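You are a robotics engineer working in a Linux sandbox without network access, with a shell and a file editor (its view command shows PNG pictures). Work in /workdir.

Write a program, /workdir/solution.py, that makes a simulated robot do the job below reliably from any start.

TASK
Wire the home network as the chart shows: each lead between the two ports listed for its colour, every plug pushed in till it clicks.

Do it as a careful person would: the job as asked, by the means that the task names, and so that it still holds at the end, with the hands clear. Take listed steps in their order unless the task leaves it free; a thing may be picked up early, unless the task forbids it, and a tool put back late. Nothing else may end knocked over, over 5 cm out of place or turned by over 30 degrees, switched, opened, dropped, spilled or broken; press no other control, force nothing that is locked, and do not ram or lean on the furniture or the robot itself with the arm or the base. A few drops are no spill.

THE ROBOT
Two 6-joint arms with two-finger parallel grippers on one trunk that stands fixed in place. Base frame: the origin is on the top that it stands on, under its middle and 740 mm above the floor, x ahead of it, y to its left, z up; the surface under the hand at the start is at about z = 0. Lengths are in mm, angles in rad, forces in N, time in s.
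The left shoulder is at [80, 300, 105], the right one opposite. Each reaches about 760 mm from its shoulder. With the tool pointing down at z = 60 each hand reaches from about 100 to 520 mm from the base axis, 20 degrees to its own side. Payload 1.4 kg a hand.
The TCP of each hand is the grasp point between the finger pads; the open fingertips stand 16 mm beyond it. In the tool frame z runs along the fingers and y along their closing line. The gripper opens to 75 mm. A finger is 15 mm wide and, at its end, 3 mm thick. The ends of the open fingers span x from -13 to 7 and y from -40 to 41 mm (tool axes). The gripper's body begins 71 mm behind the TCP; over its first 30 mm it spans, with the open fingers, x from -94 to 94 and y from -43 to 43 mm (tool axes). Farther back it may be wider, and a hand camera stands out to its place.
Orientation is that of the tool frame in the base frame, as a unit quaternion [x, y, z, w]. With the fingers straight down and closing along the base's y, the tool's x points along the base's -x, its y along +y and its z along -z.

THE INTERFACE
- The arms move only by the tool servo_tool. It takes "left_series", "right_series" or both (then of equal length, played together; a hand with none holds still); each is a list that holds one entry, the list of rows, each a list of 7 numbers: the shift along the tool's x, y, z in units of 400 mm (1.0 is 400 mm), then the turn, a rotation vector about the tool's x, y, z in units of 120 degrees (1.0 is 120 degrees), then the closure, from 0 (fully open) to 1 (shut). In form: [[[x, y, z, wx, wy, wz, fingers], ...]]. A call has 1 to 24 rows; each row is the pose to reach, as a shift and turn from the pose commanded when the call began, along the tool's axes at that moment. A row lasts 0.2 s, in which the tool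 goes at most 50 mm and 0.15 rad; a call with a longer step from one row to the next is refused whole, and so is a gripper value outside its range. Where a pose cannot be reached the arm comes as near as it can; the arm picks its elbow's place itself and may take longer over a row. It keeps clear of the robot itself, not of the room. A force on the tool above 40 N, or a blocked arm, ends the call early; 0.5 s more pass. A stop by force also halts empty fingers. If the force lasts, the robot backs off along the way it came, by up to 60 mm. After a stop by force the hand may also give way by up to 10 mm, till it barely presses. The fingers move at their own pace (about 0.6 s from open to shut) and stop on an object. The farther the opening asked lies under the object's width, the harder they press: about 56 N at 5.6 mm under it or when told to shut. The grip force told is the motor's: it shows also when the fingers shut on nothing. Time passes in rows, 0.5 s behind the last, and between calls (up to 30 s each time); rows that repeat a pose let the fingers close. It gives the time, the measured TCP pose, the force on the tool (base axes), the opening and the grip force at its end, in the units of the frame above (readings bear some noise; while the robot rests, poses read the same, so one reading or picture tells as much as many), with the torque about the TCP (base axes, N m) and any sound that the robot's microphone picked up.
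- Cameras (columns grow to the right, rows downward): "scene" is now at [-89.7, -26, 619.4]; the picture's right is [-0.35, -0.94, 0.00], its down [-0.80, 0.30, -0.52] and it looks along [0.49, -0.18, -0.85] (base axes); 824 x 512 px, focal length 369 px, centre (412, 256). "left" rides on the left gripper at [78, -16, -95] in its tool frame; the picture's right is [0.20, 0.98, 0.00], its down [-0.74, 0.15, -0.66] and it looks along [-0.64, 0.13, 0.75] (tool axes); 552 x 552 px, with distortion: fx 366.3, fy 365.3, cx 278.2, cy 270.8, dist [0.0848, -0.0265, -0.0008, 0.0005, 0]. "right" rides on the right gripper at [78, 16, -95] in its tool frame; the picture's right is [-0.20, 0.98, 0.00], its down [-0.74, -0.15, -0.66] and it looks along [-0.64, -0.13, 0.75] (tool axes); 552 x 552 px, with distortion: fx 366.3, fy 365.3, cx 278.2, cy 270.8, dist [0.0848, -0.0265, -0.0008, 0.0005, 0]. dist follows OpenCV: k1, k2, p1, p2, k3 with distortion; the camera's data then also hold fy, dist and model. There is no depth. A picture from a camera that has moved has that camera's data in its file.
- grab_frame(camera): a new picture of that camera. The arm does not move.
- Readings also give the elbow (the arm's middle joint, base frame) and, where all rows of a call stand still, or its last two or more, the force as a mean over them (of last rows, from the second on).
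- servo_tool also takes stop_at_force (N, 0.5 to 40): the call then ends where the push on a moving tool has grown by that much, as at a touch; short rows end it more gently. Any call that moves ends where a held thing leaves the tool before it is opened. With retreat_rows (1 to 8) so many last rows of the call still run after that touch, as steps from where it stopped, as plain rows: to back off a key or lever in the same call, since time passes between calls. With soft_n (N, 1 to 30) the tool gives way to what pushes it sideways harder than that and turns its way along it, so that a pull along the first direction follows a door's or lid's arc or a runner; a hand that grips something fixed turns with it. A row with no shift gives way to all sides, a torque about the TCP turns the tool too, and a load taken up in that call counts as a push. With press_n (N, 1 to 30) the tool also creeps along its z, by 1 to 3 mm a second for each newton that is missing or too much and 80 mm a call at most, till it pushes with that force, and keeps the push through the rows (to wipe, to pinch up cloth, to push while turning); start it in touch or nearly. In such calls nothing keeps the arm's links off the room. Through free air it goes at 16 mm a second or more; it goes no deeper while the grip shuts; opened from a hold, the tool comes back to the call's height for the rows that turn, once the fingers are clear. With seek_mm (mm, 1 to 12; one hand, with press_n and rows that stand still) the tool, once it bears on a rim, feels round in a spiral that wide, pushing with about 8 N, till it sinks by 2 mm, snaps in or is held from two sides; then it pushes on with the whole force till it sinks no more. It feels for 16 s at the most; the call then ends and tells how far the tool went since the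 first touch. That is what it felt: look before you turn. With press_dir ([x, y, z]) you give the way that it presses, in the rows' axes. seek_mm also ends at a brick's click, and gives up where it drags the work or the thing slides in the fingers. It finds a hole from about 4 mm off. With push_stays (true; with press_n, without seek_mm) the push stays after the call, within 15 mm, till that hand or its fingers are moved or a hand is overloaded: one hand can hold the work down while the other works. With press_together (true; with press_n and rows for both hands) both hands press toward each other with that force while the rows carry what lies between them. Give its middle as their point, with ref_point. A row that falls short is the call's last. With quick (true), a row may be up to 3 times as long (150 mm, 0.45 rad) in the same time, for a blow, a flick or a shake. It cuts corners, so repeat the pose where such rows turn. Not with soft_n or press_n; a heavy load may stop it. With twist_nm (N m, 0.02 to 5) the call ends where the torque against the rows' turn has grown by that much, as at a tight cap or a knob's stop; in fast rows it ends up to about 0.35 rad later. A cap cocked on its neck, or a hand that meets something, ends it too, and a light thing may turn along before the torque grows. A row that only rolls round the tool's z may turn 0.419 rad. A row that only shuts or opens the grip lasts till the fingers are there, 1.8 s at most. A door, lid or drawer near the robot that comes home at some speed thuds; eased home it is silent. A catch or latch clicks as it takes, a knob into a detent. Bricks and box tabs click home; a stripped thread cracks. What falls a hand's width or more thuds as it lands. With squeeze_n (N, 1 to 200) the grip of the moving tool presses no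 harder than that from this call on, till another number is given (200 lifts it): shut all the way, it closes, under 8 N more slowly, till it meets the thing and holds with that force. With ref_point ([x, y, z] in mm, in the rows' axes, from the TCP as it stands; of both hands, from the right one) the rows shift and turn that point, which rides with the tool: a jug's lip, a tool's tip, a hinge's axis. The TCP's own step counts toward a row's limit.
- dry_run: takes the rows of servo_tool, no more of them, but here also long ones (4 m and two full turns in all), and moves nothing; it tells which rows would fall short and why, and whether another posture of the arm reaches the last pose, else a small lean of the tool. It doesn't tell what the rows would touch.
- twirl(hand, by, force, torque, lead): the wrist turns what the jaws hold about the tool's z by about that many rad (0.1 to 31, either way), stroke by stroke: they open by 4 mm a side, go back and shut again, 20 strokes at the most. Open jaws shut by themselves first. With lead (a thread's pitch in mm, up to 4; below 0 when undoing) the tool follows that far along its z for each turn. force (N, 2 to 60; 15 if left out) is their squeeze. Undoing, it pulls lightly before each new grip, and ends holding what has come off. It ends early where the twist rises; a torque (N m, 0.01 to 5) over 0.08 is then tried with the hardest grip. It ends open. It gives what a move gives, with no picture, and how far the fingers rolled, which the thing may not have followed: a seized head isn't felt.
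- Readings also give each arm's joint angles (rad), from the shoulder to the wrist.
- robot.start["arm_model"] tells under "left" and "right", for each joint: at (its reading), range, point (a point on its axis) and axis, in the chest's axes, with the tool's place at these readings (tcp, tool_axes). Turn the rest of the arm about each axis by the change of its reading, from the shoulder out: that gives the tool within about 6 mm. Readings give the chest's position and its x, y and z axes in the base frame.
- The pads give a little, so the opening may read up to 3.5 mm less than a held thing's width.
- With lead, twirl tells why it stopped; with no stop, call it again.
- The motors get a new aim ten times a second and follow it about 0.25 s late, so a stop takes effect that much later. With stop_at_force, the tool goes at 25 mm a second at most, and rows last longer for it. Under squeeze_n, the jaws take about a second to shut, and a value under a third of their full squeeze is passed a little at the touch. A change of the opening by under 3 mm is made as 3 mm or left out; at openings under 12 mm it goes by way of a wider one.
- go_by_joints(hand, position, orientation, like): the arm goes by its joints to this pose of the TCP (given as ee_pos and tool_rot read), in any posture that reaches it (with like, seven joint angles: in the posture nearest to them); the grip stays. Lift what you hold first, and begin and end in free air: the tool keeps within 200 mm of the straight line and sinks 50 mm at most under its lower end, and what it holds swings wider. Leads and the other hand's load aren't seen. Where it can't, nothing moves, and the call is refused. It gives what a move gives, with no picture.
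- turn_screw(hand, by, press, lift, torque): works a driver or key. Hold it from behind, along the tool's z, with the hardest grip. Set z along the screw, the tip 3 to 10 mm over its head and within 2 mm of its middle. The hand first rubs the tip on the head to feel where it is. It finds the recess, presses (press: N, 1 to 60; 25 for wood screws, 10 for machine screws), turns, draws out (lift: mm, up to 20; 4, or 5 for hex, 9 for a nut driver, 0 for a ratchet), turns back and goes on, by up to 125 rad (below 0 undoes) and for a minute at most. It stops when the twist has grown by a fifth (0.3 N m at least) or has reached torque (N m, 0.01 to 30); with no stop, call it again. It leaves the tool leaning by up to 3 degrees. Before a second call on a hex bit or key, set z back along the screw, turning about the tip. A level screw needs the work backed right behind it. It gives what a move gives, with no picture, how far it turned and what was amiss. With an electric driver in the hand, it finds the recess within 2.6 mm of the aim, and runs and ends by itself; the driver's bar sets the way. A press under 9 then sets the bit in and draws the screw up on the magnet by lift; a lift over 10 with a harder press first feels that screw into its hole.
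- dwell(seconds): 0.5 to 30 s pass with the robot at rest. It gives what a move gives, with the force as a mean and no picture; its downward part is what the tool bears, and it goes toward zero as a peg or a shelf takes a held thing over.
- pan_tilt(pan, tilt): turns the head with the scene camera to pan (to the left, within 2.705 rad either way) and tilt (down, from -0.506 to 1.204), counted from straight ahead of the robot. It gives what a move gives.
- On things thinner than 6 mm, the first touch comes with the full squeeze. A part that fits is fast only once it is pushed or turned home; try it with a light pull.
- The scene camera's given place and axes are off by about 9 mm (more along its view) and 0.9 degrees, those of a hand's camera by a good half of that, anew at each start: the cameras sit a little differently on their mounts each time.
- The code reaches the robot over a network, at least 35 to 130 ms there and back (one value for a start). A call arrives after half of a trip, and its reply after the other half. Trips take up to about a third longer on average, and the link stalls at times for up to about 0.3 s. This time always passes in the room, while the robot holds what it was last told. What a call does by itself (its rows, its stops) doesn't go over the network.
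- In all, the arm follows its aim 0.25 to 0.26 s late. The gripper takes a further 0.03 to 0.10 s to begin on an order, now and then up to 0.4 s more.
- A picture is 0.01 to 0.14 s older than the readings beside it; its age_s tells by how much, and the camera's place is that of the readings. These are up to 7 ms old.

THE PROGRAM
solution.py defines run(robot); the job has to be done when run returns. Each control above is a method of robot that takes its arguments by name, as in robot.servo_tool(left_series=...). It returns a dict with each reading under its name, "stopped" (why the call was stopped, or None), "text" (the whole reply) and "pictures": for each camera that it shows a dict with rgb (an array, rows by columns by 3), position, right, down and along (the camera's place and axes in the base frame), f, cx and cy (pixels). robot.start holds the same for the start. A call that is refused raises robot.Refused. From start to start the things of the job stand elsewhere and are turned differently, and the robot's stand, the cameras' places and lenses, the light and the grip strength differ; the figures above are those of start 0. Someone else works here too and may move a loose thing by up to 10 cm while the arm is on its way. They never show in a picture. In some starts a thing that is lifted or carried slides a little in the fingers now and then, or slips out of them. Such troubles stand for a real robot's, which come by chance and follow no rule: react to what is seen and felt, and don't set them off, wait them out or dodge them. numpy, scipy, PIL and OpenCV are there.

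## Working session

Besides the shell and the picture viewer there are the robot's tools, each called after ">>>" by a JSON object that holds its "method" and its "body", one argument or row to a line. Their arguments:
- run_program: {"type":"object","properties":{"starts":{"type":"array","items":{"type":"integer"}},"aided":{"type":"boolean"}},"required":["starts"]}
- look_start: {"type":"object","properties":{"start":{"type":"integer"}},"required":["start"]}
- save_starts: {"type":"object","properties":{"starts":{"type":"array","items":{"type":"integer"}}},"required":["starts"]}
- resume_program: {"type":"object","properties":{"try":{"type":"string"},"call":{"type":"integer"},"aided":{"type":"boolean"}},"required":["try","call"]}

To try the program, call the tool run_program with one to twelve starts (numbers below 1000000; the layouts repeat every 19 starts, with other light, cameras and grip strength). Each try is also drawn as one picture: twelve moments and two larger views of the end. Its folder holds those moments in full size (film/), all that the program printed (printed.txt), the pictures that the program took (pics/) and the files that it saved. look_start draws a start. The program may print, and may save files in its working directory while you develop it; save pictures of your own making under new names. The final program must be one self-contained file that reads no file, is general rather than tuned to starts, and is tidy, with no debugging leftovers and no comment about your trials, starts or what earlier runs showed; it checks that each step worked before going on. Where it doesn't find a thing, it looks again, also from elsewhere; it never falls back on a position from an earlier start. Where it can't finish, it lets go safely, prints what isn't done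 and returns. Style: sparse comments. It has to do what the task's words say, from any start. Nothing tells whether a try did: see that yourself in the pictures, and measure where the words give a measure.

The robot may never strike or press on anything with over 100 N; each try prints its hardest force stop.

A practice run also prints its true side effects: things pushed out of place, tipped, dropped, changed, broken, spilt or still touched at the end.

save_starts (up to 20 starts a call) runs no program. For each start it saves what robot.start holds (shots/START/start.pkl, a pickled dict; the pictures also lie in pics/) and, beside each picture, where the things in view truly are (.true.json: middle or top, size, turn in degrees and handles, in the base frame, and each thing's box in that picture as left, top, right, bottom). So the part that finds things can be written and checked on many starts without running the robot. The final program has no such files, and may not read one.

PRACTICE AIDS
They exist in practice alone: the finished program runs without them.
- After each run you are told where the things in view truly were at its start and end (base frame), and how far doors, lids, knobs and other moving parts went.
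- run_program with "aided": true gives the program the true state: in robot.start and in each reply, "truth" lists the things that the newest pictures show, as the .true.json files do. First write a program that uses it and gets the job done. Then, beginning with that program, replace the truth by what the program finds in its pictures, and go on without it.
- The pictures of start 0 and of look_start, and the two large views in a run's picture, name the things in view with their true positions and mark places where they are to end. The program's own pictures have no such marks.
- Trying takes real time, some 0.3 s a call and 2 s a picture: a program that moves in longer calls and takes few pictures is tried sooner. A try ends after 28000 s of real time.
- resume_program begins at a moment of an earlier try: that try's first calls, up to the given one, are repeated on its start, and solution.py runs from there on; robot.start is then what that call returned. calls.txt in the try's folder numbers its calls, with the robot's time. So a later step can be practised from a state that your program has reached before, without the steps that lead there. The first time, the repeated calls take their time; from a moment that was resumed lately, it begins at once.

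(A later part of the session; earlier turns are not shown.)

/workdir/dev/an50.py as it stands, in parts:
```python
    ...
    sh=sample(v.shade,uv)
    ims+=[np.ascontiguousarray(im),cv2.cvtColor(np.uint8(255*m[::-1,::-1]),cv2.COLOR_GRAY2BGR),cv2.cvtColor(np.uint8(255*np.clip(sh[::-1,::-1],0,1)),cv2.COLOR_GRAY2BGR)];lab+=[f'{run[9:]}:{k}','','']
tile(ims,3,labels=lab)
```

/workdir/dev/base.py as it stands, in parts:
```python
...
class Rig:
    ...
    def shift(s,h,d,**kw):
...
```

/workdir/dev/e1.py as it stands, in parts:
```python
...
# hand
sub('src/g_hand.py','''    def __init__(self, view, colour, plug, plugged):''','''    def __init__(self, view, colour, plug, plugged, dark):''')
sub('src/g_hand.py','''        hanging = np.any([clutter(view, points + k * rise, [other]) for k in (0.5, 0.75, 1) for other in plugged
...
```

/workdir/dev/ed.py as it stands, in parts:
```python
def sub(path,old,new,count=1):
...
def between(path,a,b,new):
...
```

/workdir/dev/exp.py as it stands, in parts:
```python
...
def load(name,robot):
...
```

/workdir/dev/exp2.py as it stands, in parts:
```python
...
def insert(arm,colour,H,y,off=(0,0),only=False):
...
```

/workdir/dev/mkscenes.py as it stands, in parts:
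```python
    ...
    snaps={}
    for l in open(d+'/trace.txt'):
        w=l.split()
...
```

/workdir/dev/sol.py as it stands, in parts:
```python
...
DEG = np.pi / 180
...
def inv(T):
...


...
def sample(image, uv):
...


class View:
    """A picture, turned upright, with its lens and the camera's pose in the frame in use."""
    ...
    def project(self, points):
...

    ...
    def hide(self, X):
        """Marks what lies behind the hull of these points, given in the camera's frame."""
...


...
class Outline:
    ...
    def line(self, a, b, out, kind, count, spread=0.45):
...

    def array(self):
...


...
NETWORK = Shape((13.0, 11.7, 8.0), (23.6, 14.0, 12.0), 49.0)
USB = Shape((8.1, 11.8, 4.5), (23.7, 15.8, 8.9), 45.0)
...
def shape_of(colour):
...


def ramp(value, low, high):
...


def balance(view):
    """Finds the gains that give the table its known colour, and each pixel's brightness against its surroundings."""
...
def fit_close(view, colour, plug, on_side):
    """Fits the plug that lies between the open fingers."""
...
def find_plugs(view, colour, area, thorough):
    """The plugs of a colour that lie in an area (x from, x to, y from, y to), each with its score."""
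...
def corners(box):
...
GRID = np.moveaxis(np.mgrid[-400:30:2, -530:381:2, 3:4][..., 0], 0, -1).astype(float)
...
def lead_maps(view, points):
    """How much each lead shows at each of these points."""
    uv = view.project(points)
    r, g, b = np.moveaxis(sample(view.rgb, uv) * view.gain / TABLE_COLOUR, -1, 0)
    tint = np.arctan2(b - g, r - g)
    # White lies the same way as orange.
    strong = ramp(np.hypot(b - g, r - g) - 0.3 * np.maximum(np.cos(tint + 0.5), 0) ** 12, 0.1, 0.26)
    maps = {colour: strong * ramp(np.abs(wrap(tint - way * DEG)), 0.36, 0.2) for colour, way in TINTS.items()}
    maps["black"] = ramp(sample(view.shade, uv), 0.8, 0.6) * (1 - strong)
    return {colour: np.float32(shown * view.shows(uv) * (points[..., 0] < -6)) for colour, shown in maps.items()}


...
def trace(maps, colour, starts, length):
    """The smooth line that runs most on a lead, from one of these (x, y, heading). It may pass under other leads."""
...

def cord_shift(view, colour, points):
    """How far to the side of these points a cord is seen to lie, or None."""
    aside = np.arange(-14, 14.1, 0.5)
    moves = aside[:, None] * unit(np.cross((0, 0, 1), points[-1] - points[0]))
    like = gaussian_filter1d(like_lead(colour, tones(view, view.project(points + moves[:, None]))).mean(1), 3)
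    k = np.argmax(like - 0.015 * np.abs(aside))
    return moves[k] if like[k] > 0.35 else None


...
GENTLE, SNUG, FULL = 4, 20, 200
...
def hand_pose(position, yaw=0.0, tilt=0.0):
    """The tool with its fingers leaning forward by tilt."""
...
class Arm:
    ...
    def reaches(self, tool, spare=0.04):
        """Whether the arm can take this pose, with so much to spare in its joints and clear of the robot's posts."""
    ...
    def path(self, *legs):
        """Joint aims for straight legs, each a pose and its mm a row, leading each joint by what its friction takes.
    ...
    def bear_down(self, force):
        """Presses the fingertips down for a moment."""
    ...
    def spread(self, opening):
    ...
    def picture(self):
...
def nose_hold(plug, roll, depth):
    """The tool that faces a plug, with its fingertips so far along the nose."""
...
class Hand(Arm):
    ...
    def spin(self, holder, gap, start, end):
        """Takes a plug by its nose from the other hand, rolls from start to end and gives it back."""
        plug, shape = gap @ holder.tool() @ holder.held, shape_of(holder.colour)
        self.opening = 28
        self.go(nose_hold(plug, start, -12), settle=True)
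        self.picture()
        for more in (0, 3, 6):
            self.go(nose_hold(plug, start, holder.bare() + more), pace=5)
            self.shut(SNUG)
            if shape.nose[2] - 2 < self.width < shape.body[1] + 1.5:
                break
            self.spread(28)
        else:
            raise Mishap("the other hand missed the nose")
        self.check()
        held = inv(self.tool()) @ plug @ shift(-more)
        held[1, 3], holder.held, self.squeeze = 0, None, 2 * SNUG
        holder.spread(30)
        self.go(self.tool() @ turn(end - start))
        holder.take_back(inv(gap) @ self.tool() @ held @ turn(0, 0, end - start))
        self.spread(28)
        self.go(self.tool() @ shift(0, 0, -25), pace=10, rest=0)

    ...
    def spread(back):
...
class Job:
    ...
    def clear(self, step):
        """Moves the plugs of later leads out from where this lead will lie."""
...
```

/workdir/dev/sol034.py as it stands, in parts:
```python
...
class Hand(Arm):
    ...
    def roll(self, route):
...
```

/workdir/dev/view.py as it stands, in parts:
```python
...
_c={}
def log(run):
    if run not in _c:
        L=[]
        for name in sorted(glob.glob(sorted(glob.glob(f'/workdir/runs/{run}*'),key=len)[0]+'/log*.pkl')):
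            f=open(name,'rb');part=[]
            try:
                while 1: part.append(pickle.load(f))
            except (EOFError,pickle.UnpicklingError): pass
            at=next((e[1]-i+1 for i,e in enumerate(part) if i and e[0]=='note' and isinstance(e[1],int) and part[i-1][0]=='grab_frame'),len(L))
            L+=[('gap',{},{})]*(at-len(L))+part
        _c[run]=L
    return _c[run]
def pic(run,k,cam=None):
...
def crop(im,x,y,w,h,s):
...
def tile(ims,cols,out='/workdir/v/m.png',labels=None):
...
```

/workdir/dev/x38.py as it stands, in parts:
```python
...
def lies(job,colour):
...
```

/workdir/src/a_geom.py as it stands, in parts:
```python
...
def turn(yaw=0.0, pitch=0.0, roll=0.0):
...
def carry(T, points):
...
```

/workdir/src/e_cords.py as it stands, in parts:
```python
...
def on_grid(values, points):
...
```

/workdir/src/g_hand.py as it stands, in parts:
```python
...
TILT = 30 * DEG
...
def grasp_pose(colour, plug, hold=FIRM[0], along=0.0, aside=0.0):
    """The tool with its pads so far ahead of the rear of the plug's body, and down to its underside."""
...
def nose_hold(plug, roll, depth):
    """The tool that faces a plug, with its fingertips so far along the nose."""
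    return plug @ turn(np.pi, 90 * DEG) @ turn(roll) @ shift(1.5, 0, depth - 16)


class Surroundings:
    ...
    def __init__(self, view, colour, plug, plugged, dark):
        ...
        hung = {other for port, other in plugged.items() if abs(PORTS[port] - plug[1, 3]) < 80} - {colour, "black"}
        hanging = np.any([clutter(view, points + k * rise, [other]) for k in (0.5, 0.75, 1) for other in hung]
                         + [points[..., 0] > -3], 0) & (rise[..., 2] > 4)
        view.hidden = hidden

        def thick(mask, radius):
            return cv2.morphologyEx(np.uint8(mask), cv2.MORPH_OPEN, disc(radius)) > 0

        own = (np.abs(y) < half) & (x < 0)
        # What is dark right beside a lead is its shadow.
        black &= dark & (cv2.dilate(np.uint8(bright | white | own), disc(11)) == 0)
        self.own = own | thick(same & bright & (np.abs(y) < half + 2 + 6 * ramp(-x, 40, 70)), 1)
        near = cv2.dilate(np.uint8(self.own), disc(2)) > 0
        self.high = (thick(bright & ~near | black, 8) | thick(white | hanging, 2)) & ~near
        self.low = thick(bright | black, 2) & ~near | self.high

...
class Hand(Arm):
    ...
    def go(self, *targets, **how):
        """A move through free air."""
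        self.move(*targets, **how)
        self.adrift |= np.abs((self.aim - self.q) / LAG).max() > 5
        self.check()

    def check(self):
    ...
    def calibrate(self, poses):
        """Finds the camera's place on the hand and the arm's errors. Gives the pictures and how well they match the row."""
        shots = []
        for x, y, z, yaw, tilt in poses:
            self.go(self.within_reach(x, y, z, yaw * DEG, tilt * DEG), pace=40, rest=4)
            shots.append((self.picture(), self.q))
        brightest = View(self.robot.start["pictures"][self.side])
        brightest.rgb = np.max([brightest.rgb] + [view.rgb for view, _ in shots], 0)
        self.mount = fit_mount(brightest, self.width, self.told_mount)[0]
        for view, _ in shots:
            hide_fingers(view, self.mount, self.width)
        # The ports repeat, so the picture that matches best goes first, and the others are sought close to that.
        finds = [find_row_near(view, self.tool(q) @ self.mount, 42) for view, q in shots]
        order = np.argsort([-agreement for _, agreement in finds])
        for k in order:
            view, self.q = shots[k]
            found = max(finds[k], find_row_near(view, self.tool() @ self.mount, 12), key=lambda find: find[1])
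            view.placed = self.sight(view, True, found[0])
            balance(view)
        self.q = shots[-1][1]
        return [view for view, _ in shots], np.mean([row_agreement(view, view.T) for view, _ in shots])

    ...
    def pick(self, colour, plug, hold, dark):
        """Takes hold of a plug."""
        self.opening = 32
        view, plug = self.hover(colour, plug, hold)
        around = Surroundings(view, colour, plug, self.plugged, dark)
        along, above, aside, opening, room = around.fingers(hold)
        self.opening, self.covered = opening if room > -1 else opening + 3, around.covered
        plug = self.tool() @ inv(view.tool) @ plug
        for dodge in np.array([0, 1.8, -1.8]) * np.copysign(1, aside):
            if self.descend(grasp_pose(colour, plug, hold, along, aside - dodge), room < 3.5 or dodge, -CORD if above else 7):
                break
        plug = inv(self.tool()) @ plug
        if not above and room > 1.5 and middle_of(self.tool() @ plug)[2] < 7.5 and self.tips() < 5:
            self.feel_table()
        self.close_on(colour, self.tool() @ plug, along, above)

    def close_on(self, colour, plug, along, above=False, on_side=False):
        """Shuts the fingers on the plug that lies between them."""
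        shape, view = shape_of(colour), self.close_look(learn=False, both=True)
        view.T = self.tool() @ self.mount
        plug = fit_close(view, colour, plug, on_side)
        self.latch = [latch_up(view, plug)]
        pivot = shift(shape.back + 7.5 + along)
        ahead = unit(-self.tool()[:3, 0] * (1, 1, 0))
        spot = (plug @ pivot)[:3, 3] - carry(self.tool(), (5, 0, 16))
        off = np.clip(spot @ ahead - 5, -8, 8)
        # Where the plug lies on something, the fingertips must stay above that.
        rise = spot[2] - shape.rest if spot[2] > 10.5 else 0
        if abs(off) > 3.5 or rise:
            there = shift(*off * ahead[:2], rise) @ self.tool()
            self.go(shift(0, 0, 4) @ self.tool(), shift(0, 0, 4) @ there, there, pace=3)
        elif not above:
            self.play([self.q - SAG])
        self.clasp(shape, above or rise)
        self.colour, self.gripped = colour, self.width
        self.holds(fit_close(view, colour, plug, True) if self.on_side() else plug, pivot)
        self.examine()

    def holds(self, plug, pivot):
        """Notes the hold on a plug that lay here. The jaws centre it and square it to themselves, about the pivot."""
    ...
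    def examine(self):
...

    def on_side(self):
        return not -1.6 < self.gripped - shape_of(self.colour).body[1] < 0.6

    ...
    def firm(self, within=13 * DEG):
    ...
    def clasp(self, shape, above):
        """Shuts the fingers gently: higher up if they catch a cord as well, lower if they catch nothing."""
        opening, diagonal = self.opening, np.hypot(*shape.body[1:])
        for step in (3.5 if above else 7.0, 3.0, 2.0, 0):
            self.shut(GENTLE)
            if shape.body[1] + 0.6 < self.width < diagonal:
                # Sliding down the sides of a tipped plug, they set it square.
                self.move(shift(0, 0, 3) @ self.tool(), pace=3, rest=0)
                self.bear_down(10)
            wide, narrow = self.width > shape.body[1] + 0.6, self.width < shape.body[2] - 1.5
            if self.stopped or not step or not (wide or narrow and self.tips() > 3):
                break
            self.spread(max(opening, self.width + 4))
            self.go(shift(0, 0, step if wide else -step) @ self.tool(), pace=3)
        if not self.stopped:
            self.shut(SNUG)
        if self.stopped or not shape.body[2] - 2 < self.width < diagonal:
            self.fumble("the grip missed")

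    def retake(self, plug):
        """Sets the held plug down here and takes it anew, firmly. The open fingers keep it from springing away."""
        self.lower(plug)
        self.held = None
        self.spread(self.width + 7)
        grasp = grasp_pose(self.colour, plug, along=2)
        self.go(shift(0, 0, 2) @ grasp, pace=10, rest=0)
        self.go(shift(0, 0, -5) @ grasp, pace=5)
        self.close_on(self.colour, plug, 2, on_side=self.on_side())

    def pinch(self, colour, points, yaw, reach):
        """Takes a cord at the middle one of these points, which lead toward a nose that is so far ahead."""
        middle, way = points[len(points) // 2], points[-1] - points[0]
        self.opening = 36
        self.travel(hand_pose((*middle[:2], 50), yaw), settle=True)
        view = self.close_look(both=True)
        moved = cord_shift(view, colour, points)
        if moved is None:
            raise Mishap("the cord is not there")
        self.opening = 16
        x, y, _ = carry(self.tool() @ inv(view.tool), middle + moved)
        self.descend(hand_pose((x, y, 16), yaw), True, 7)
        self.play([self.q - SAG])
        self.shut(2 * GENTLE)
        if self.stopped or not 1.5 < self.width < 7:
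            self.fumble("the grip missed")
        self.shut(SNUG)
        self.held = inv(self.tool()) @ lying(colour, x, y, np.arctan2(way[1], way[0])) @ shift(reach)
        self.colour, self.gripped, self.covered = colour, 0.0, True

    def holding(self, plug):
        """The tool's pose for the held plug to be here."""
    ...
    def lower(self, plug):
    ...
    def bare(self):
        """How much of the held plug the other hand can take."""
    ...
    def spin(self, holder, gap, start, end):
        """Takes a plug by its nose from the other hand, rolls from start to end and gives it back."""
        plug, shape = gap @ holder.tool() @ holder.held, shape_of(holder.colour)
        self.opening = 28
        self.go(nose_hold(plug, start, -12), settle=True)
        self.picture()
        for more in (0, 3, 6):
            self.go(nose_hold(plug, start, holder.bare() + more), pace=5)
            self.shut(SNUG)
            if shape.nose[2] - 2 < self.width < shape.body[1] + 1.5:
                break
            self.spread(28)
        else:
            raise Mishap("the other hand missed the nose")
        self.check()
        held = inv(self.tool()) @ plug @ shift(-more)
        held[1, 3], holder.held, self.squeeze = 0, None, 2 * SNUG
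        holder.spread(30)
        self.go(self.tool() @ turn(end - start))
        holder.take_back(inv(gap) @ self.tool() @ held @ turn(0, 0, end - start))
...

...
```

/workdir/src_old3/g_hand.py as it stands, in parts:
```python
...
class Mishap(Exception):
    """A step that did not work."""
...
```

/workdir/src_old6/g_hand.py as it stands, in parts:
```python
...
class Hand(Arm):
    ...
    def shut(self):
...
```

View /workdir/v/m.png

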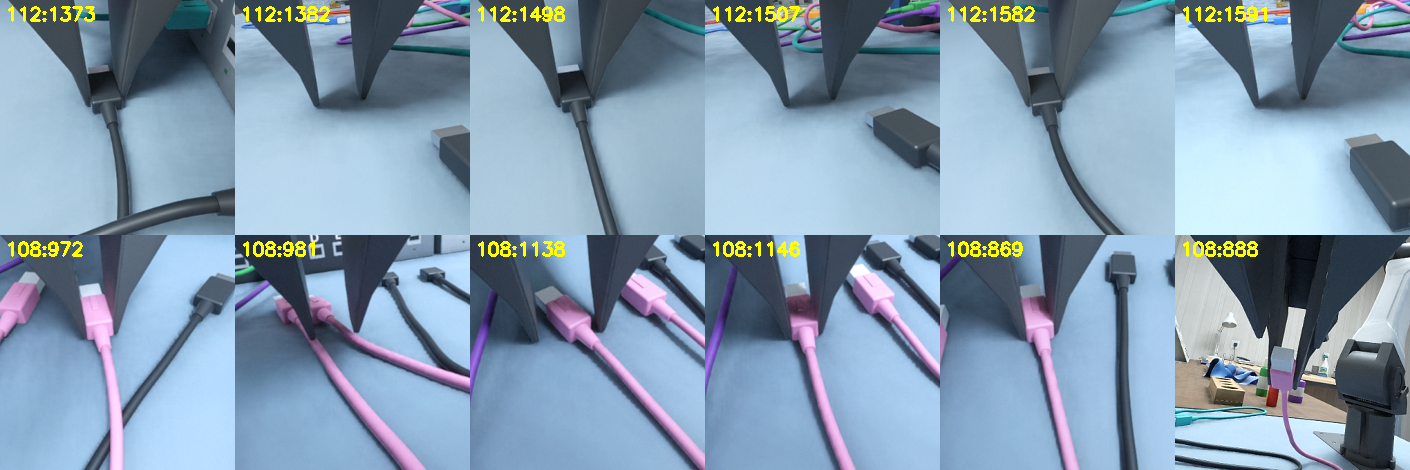

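```bash
cd /workdir/dev && cat > an51.py <<'E'
from view import *
import view
from sol import *
ims=[];lab=[]
for d in sorted(glob.glob('/workdir/runs/%s_*'%sys.argv[1])):
    run=d.split('/')[-1];T=open(d+'/trace.txt').read().splitlines();L=None
    for i,l in enumerate(T):
        w=l.split()
        if w[2]=='spin' and w[3] in 'LR':
            L=L or log(run);k=int(w[0]);side='left' if w[3]=='L' else 'right'
            ws=[]
            for m in T[i+1:i+9]:
                m=m.split()
                if m[2]=='take_back': break
                if m[2]=='shut': ws.append(m[-3])
            while k<len(L) and L[k][0] not in('grab_frame','gap') or k==int(w[0]): k+=1
            if k>=len(L) or L[k][0]=='gap': continue
            mount=next(e[2]['mount'] for e in L if e[0]=='note' and e[2].get('side')==side)
            v=View(pic(run,k));v.T=nose_hold(np.eye(4),float(w[-2]),-12)@mount
            H=70;s=200/2/H;c=v.project(np.zeros(3)).astype(int);im=crop(np.uint8(255*(v.rgb[...,::-1]/255)**.7),c[0]-H,c[1]-H,2*H,2*H,s)
            for box in(NETWORK.nose_box,):
                p=(v.project(corners(box))-c+H+.5)*s
                for a,b in((4,5),(5,7),(7,6),(6,4),(0,4),(2,6),(1,5),(3,7)): cv2.line(im,tuple(np.int32(p[a]*16)),tuple(np.int32(p[b]*16)),(0,255,255),1,cv2.LINE_AA,4)
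            cv2.putText(im,' '.join(ws),(3,193),0,.5,(0,0,255),2);ims.append(im);lab.append(f'{run[9:]}:{k}')
    view._c.clear()
tile(ims,7,labels=lab)
E
python3 an51.py 045
```

```text
(no output)
```

View /workdir/v/m.png

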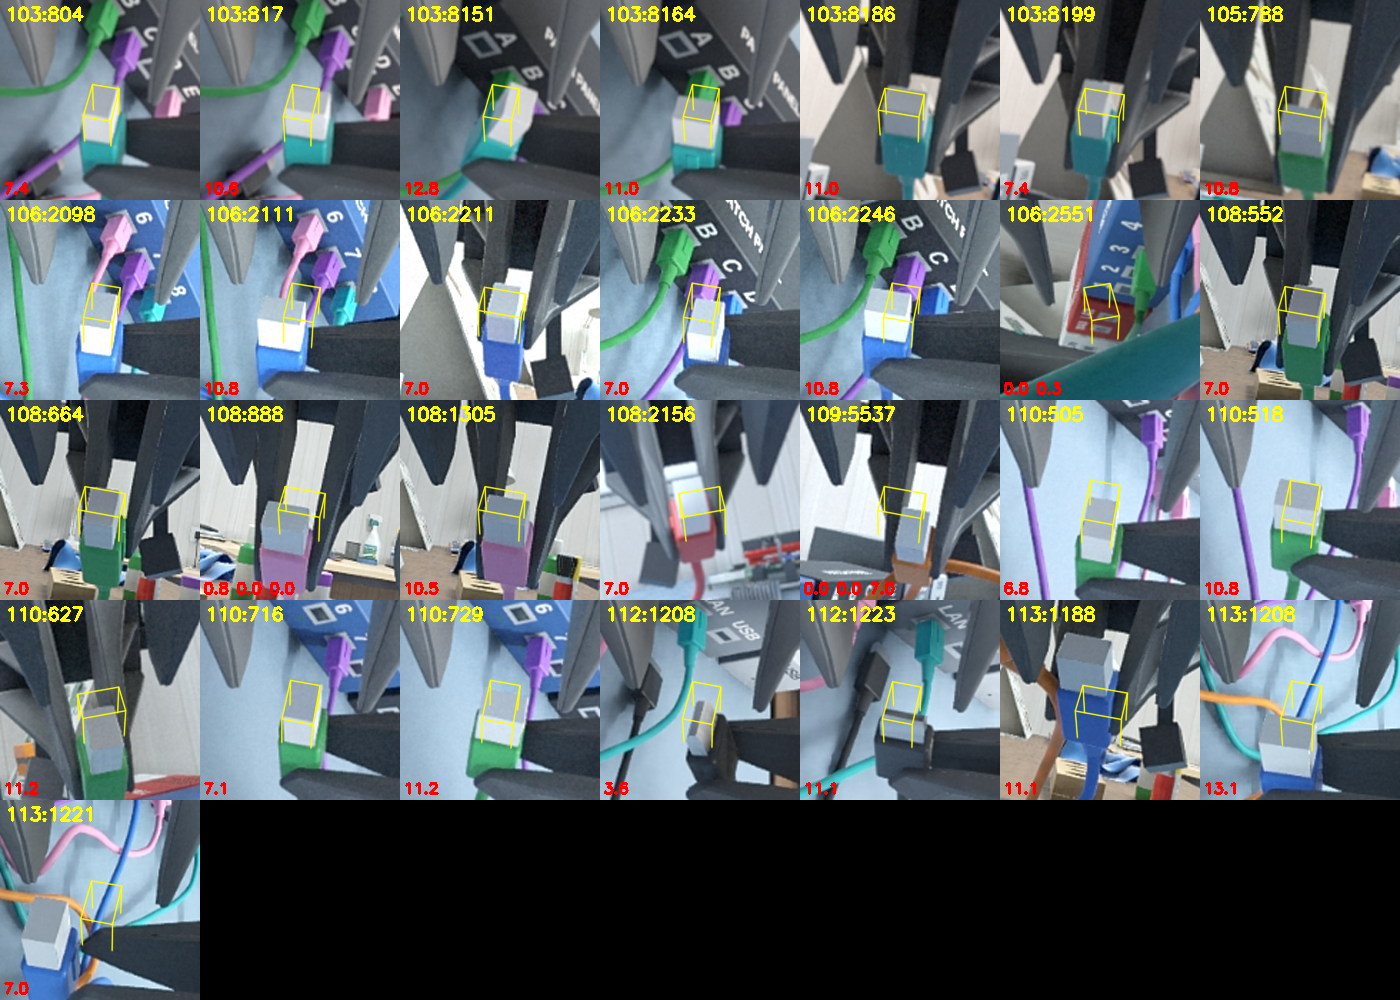

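```bash
cd /workdir && cat dev/ed.py dev/build.sh && python3 - <<'E'
import sys;sys.path.insert(0,'dev')
from ed import *
G='src/g_hand.py'
sub(G,'''        self.close_on(colour, self.tool() @ plug, along, above)

    def close_on(self, colour, plug, along, above=False, on_side=False):''','''        self.close_on(colour, self.tool() @ plug, along, above)

    def close_on(self, colour, plug, along, above):''')
sub(G,"plug = fit_close(view, colour, plug, on_side)","plug = fit_close(view, colour, plug, False)")
sub(G,"wide, narrow = self.width > shape.body[1] + 0.6, self.width","wide, narrow = self.width > shape.body[1] + 1.5, self.width")
between(G,"    def retake(self, plug):","    def pinch(",'''    def lean_back(self, plug):
        """Makes a light hold firm. The plug is set on the table here, and turns between the fingers as they lean back."""
        self.lower(plug)
        pivot = shift(carry(inv(self.held), (0, 0, 16))[0])
        grasp = grasp_pose(self.colour, plug, (TILT + 4 * DEG, 0.0), pivot[0, 3] - shape_of(self.colour).back - 7.5)
        self.squeeze = GENTLE
        self.go(shift(0, 0, -3) @ self.tool(), shift(0, 0, -4) @ grasp, pace=8)
        self.bear_down(5)
        self.shut(SNUG)
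        self.check()
        self.holds(self.tool() @ inv(grasp) @ plug, pivot)
        self.latch = []
        self.examine()

''')
sub(G,'''    def on_side(self):''','''    def study(self, plug):
        """Judges the held plug afresh, at this pose and another near it."""
        poses = [self.holding(plug @ turn(yaw * DEG, pitch * DEG)) for yaw, pitch in ((0, 20), (20, 0), (-20, 0))]
        self.latch = []
        for tool in [tool for tool in poses if self.reaches(tool)][:1] + [self.holding(plug)]:
            self.go(tool, rest=3)
            self.gripped = self.width
            self.examine()

    def on_side(self):''')
sub(G,"turn(roll) @ shift(1.5, 0, depth - 16)","turn(roll) @ shift(3, 0, depth - 16)")
between(G,"        self.picture()\n        for more in (0, 3, 6):","        self.check()\n        held = inv",'''        for more in (1, 6, 11, 15):
            self.go(nose_hold(plug, start, holder.bare() + more), pace=5)
            self.shut(SNUG)
            if self.width > shape.nose[2] - 2:
                break
            self.spread(28)
        if not shape.nose[2] - 2 < self.width < shape.body[1] + 1.5:
            raise Mishap("the other hand missed the nose")
''')
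sub(G,"held = inv(self.tool()) @ plug @ shift(-more)","held = inv(self.tool()) @ plug @ shift(-1.3 * more)")
sub(G,'''        own = (np.abs(y) < half) & (x < 0)
''','''        own = (np.abs(y) < half) & (x < 0)
        self.covered |= (hanging & own & (points[..., 0] < -3)).sum() > 40
''')
E
sed -n 1,200p src/g_hand.py | grep -n "covered"
```

```text
def sub(path,old,new,count=1):
    path='/workdir/'+path
    s=open(path).read()
    assert s.count(old)>=1,(path,old)
    assert count!=1 or s.count(old)==1,(path,old,s.count(old))
    open(path,'w').write(s.replace(old,new))
def between(path,a,b,new):
    path='/workdir/'+path
    s=open(path).read()
    i=s.index(a);j=s.index(b,i+1) if b else len(s)
    open(path,'w').write(s[:i]+new+s[j:])
cd /workdir; cat src/*.py > dev/sol.py; python3 dev/lint.py
68:        self.covered = clutter(view, grid_on(plug, xs[80:200], ys[76:85], 4), foreign).sum() > 40
84:        self.covered |= (hanging & own & (points[..., 0] < -3)).sum() > 40
124:    gripped, covered, latch = 0.0, False, ()
```

```bash
cd /workdir && python3 - <<'E'
import sys;sys.path.insert(0,'dev')
from ed import *
C='src/e_cords.py'
sub(C,'''    maps["black"] = ramp(sample(view.shade, uv), 0.8, 0.6) * (1 - strong)
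''','''    dark = ramp(sample(view.shade, uv) * np.maximum((r + g) / (2 * b + 0.01), 1), 0.85, 0.6)
    maps["black"] = dark * (1 - strong) * (0.4 + 0.6 * ramp(points[..., 0], -25, -45))
''')
sub(C,'''def cord_shift(view''','''def trace_loose(maps, colour, length):
    """The line of a lead from one end to the other, wherever it lies."""
    dense, seeds = cv2.GaussianBlur(maps[colour], (0, 0), 0.8) * cv2.GaussianBlur(maps[colour], (0, 0), 8), []
    for _ in range(12):
        j, i = cv2.minMaxLoc(dense)[3]
        cv2.circle(dense, (j, i), 12, 0, -1)
        seeds += [(*GRID[i, j, :2], way * DEG) for way in range(0, 360, 30)]
    line = trace(maps, colour, np.array(seeds), length)
    for _ in range(2 * (len(line) > 8)):
        line = trace(maps, colour, np.array([(*line[-3, :2], np.arctan2(*(line[-6] - line[-3])[1::-1]))]), length)
    return line


def cord_shift(view''')
E
sh dev/build.sh; cd dev; cat > an52.py <<'E'
from view import *
from sol import *
import time
S=pickle.load(open('/tmp/scenes.pkl','rb'))
sel=[s for s in S if 'switch 8' in s[4] and not('server USB' in s[4] or 'backup USB' in s[4])]
ims=[];lab=[]
for run,k,head,p,ports in sel[int(sys.argv[1])::int(sys.argv[2])][:18]:
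    v=View({**p,'rgb':cv2.imdecode(p['rgb'],1)});v.T=head;base=head@inv(v.told)
    for box in [((-40,-50,0),(45,50,60))]+[b for s in(-1,1) for b in(((-40,s*190,0),(75,s*410,15)),((-30,s*250,0),(135,s*350,170)))]:
        v.hide(carry(inv(v.told),corners(np.array(box))))
    for s in(-1,1):
        tool=hand_pose((*carry(base,(300,345*s,0))[:2],150),0,12*DEG)
        v.hide(carry(inv(v.T)@tool,np.vstack([corners(np.array([[-25,-46,0],[12,46,22]])),corners(np.array([[-70,-70,-71],[15,70,-60]]))])))
    balance(v);maps=lead_maps(v,GRID);t=time.time();line=trace_loose(maps,'black',345);t=time.time()-t
    im=np.uint8(np.clip(sample(v.rgb,v.project(GRID)),0,255))[...,::-1].copy();im[...,2]=np.maximum(im[...,2],np.uint8(200*maps['black']))
    P=np.int32((line[:,1::-1]-GRID[0,0,1::-1])/2);cv2.polylines(im,[P],False,(0,255,255),1)
    for q in P[[0,-1]]: cv2.circle(im,tuple(map(int,q)),3,(255,255,255),1)
    ims.append(np.ascontiguousarray(im[::-1,::-1]));lab.append(f'{run[9:]}:{k} {len(line)}')
print(len(sel),t)
tile(ims,3,labels=lab)
E
python3 an52.py 0 1
```

```text
unused ['trace_loose', 'study', 'lean_back']
NO SUCH ATTR {'retake', 'sum'}
29 0.5602407455444336
```

View /workdir/v/m.png

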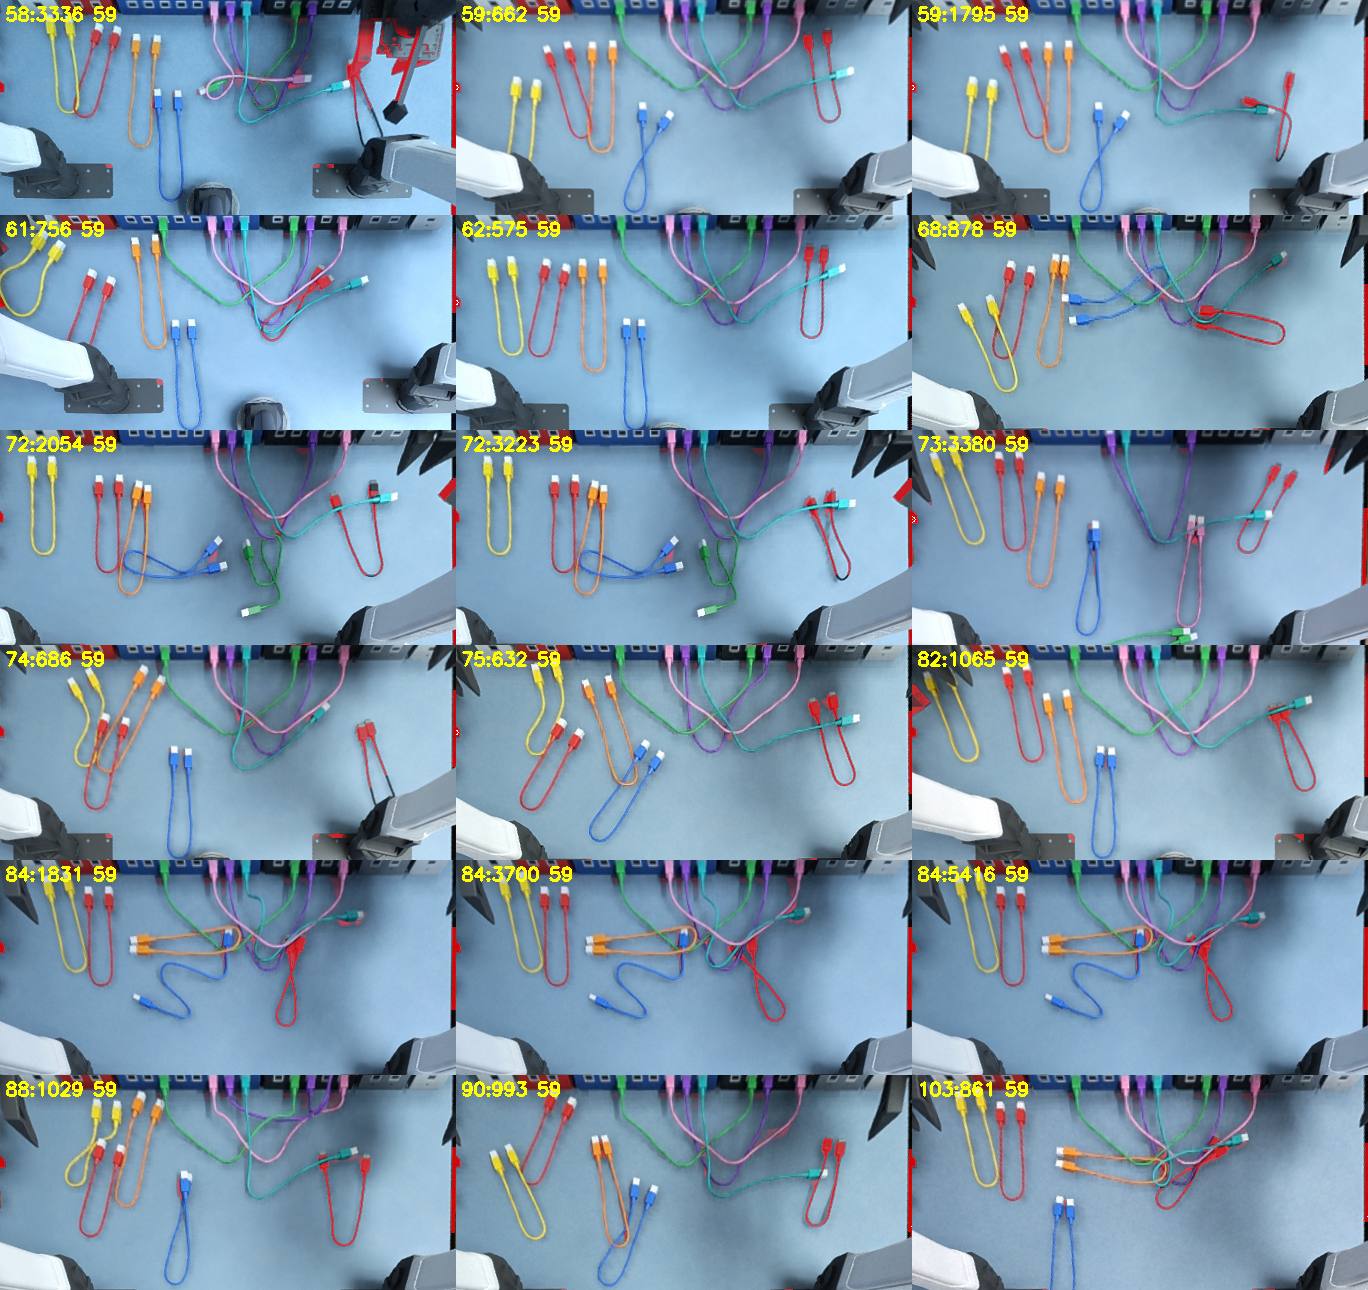

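```bash
cd /workdir && python3 - <<'E'
import sys;sys.path.insert(0,'dev')
from ed import *
C='src/e_cords.py'
sub(C,'''(0.4 + 0.6 * ramp(points[..., 0], -25, -45))
''','''(0.4 + 0.6 * ramp(points[..., 0], -25, -45)) * (np.abs(points[..., 1] + 110) < 402)
''')
sub('dev/an52.py',"((-40,s*190,0),(75,s*410,15)),((-30,s*250,0),(135,s*350,170))","((-40,s*185,0),(85,s*415,15)),((-30,s*250,0),(115,s*350,150))")
sub('dev/an52.py',";im[...,2]=np.maximum(im[...,2],np.uint8(200*maps['black']))","")
sub('dev/an52.py',"ims.append(np.ascontiguousarray(im[::-1,::-1]))","ims.append(np.ascontiguousarray(im[::-1,::-1][:180,180:]))")
sub('dev/an52.py',"tile(ims,3,","tile(ims,5,")
sub('dev/an52.py',"[:18]:","[:30]:")
E
sh dev/build.sh >/dev/null; cd dev; python3 an52.py 0 1
```

```text
29 0.5498137474060059
```

View /workdir/v/m.png

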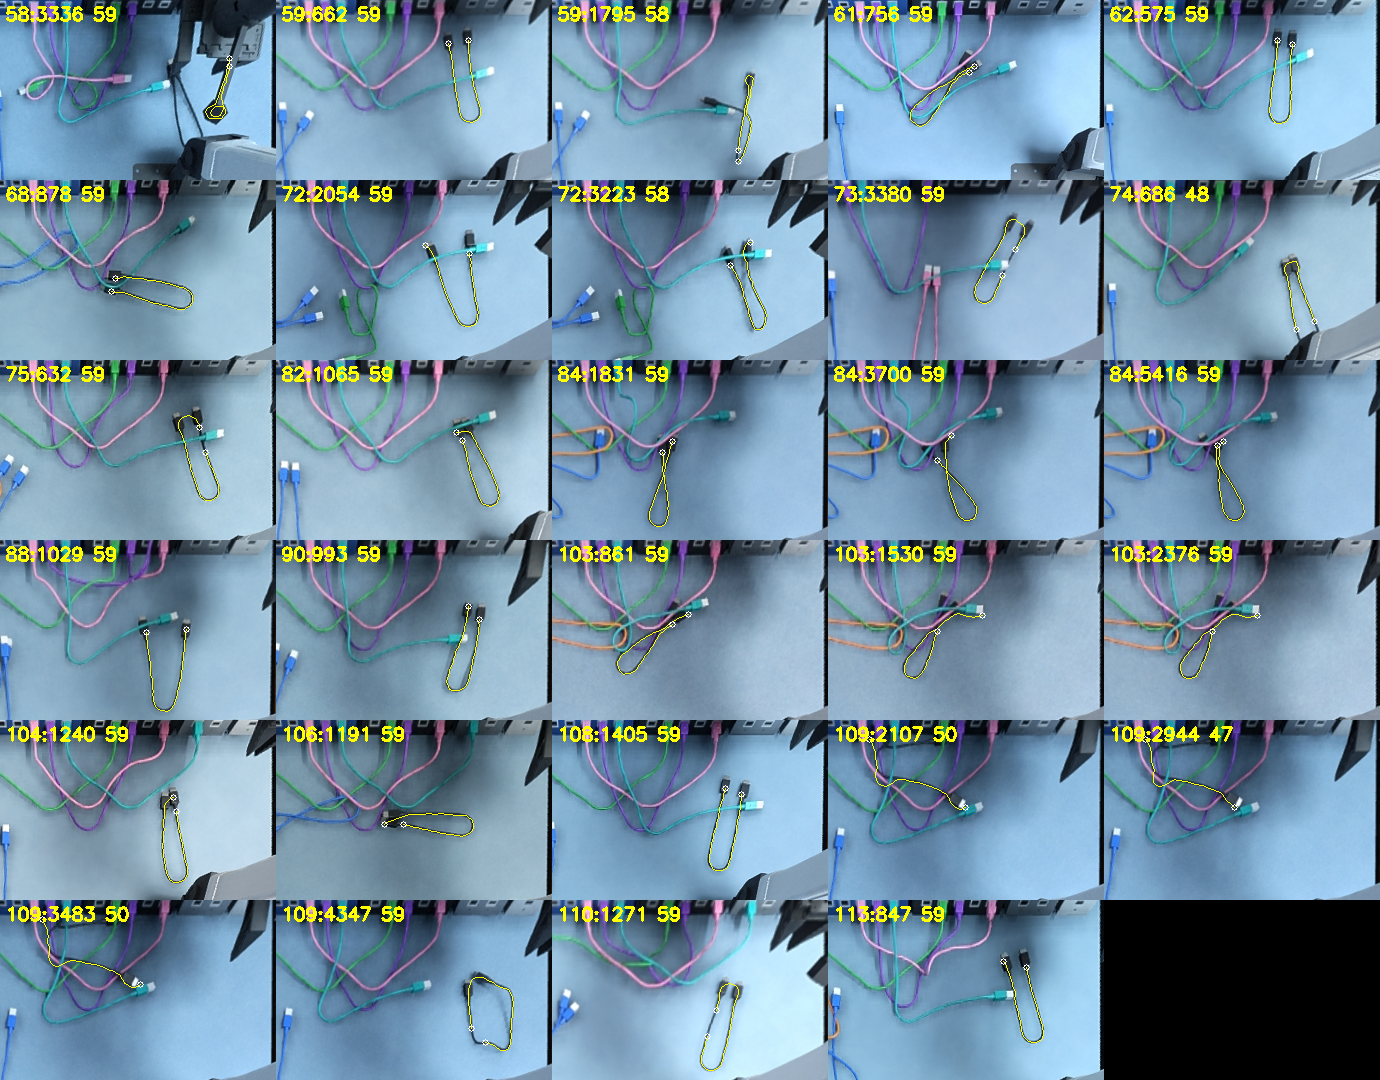

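```bash
cd /workdir && python3 - <<'E'
import sys;sys.path.insert(0,'dev')
from ed import *
C='src/e_cords.py'
sub(C,'''[1::-1]))]), length)
    return line
''','''[1::-1]))]), length)
    # A line that has jumped from one plug to the other is opened there, where the lead is thickest.
    thick = gaussian_filter1d(on_grid(cv2.GaussianBlur(maps[colour], (0, 0), 2.5), line), 3, mode="wrap")
    jump = thick.argmax()
    return np.roll(line, -jump, 0) if np.linalg.norm(line[0] - line[-1]) < 70 and 8 < jump < len(line) - 9 else line
''')
sub('dev/an52.py',"    ims.append(","""    x,y=line[:,0],line[:,1]
    for sc,T in find_plugs(v,'black',(x.min()-30,x.max()+30,y.min()-30,y.max()+30),True):
        a,b=np.int32((carry(T,[(0,0,0),(-30,0,0)])[:,1::-1]-GRID[0,0,1::-1])/2);cv2.arrowedLine(im,tuple(map(int,b)),tuple(map(int,a)),(0,0,255) if sc>.22 else (255,0,255),1,tipLength=.3)
    ims.append(""")
E
sh dev/build.sh >/dev/null; cd dev; python3 an52.py 0 1
```

```text
29 0.6351375579833984
```

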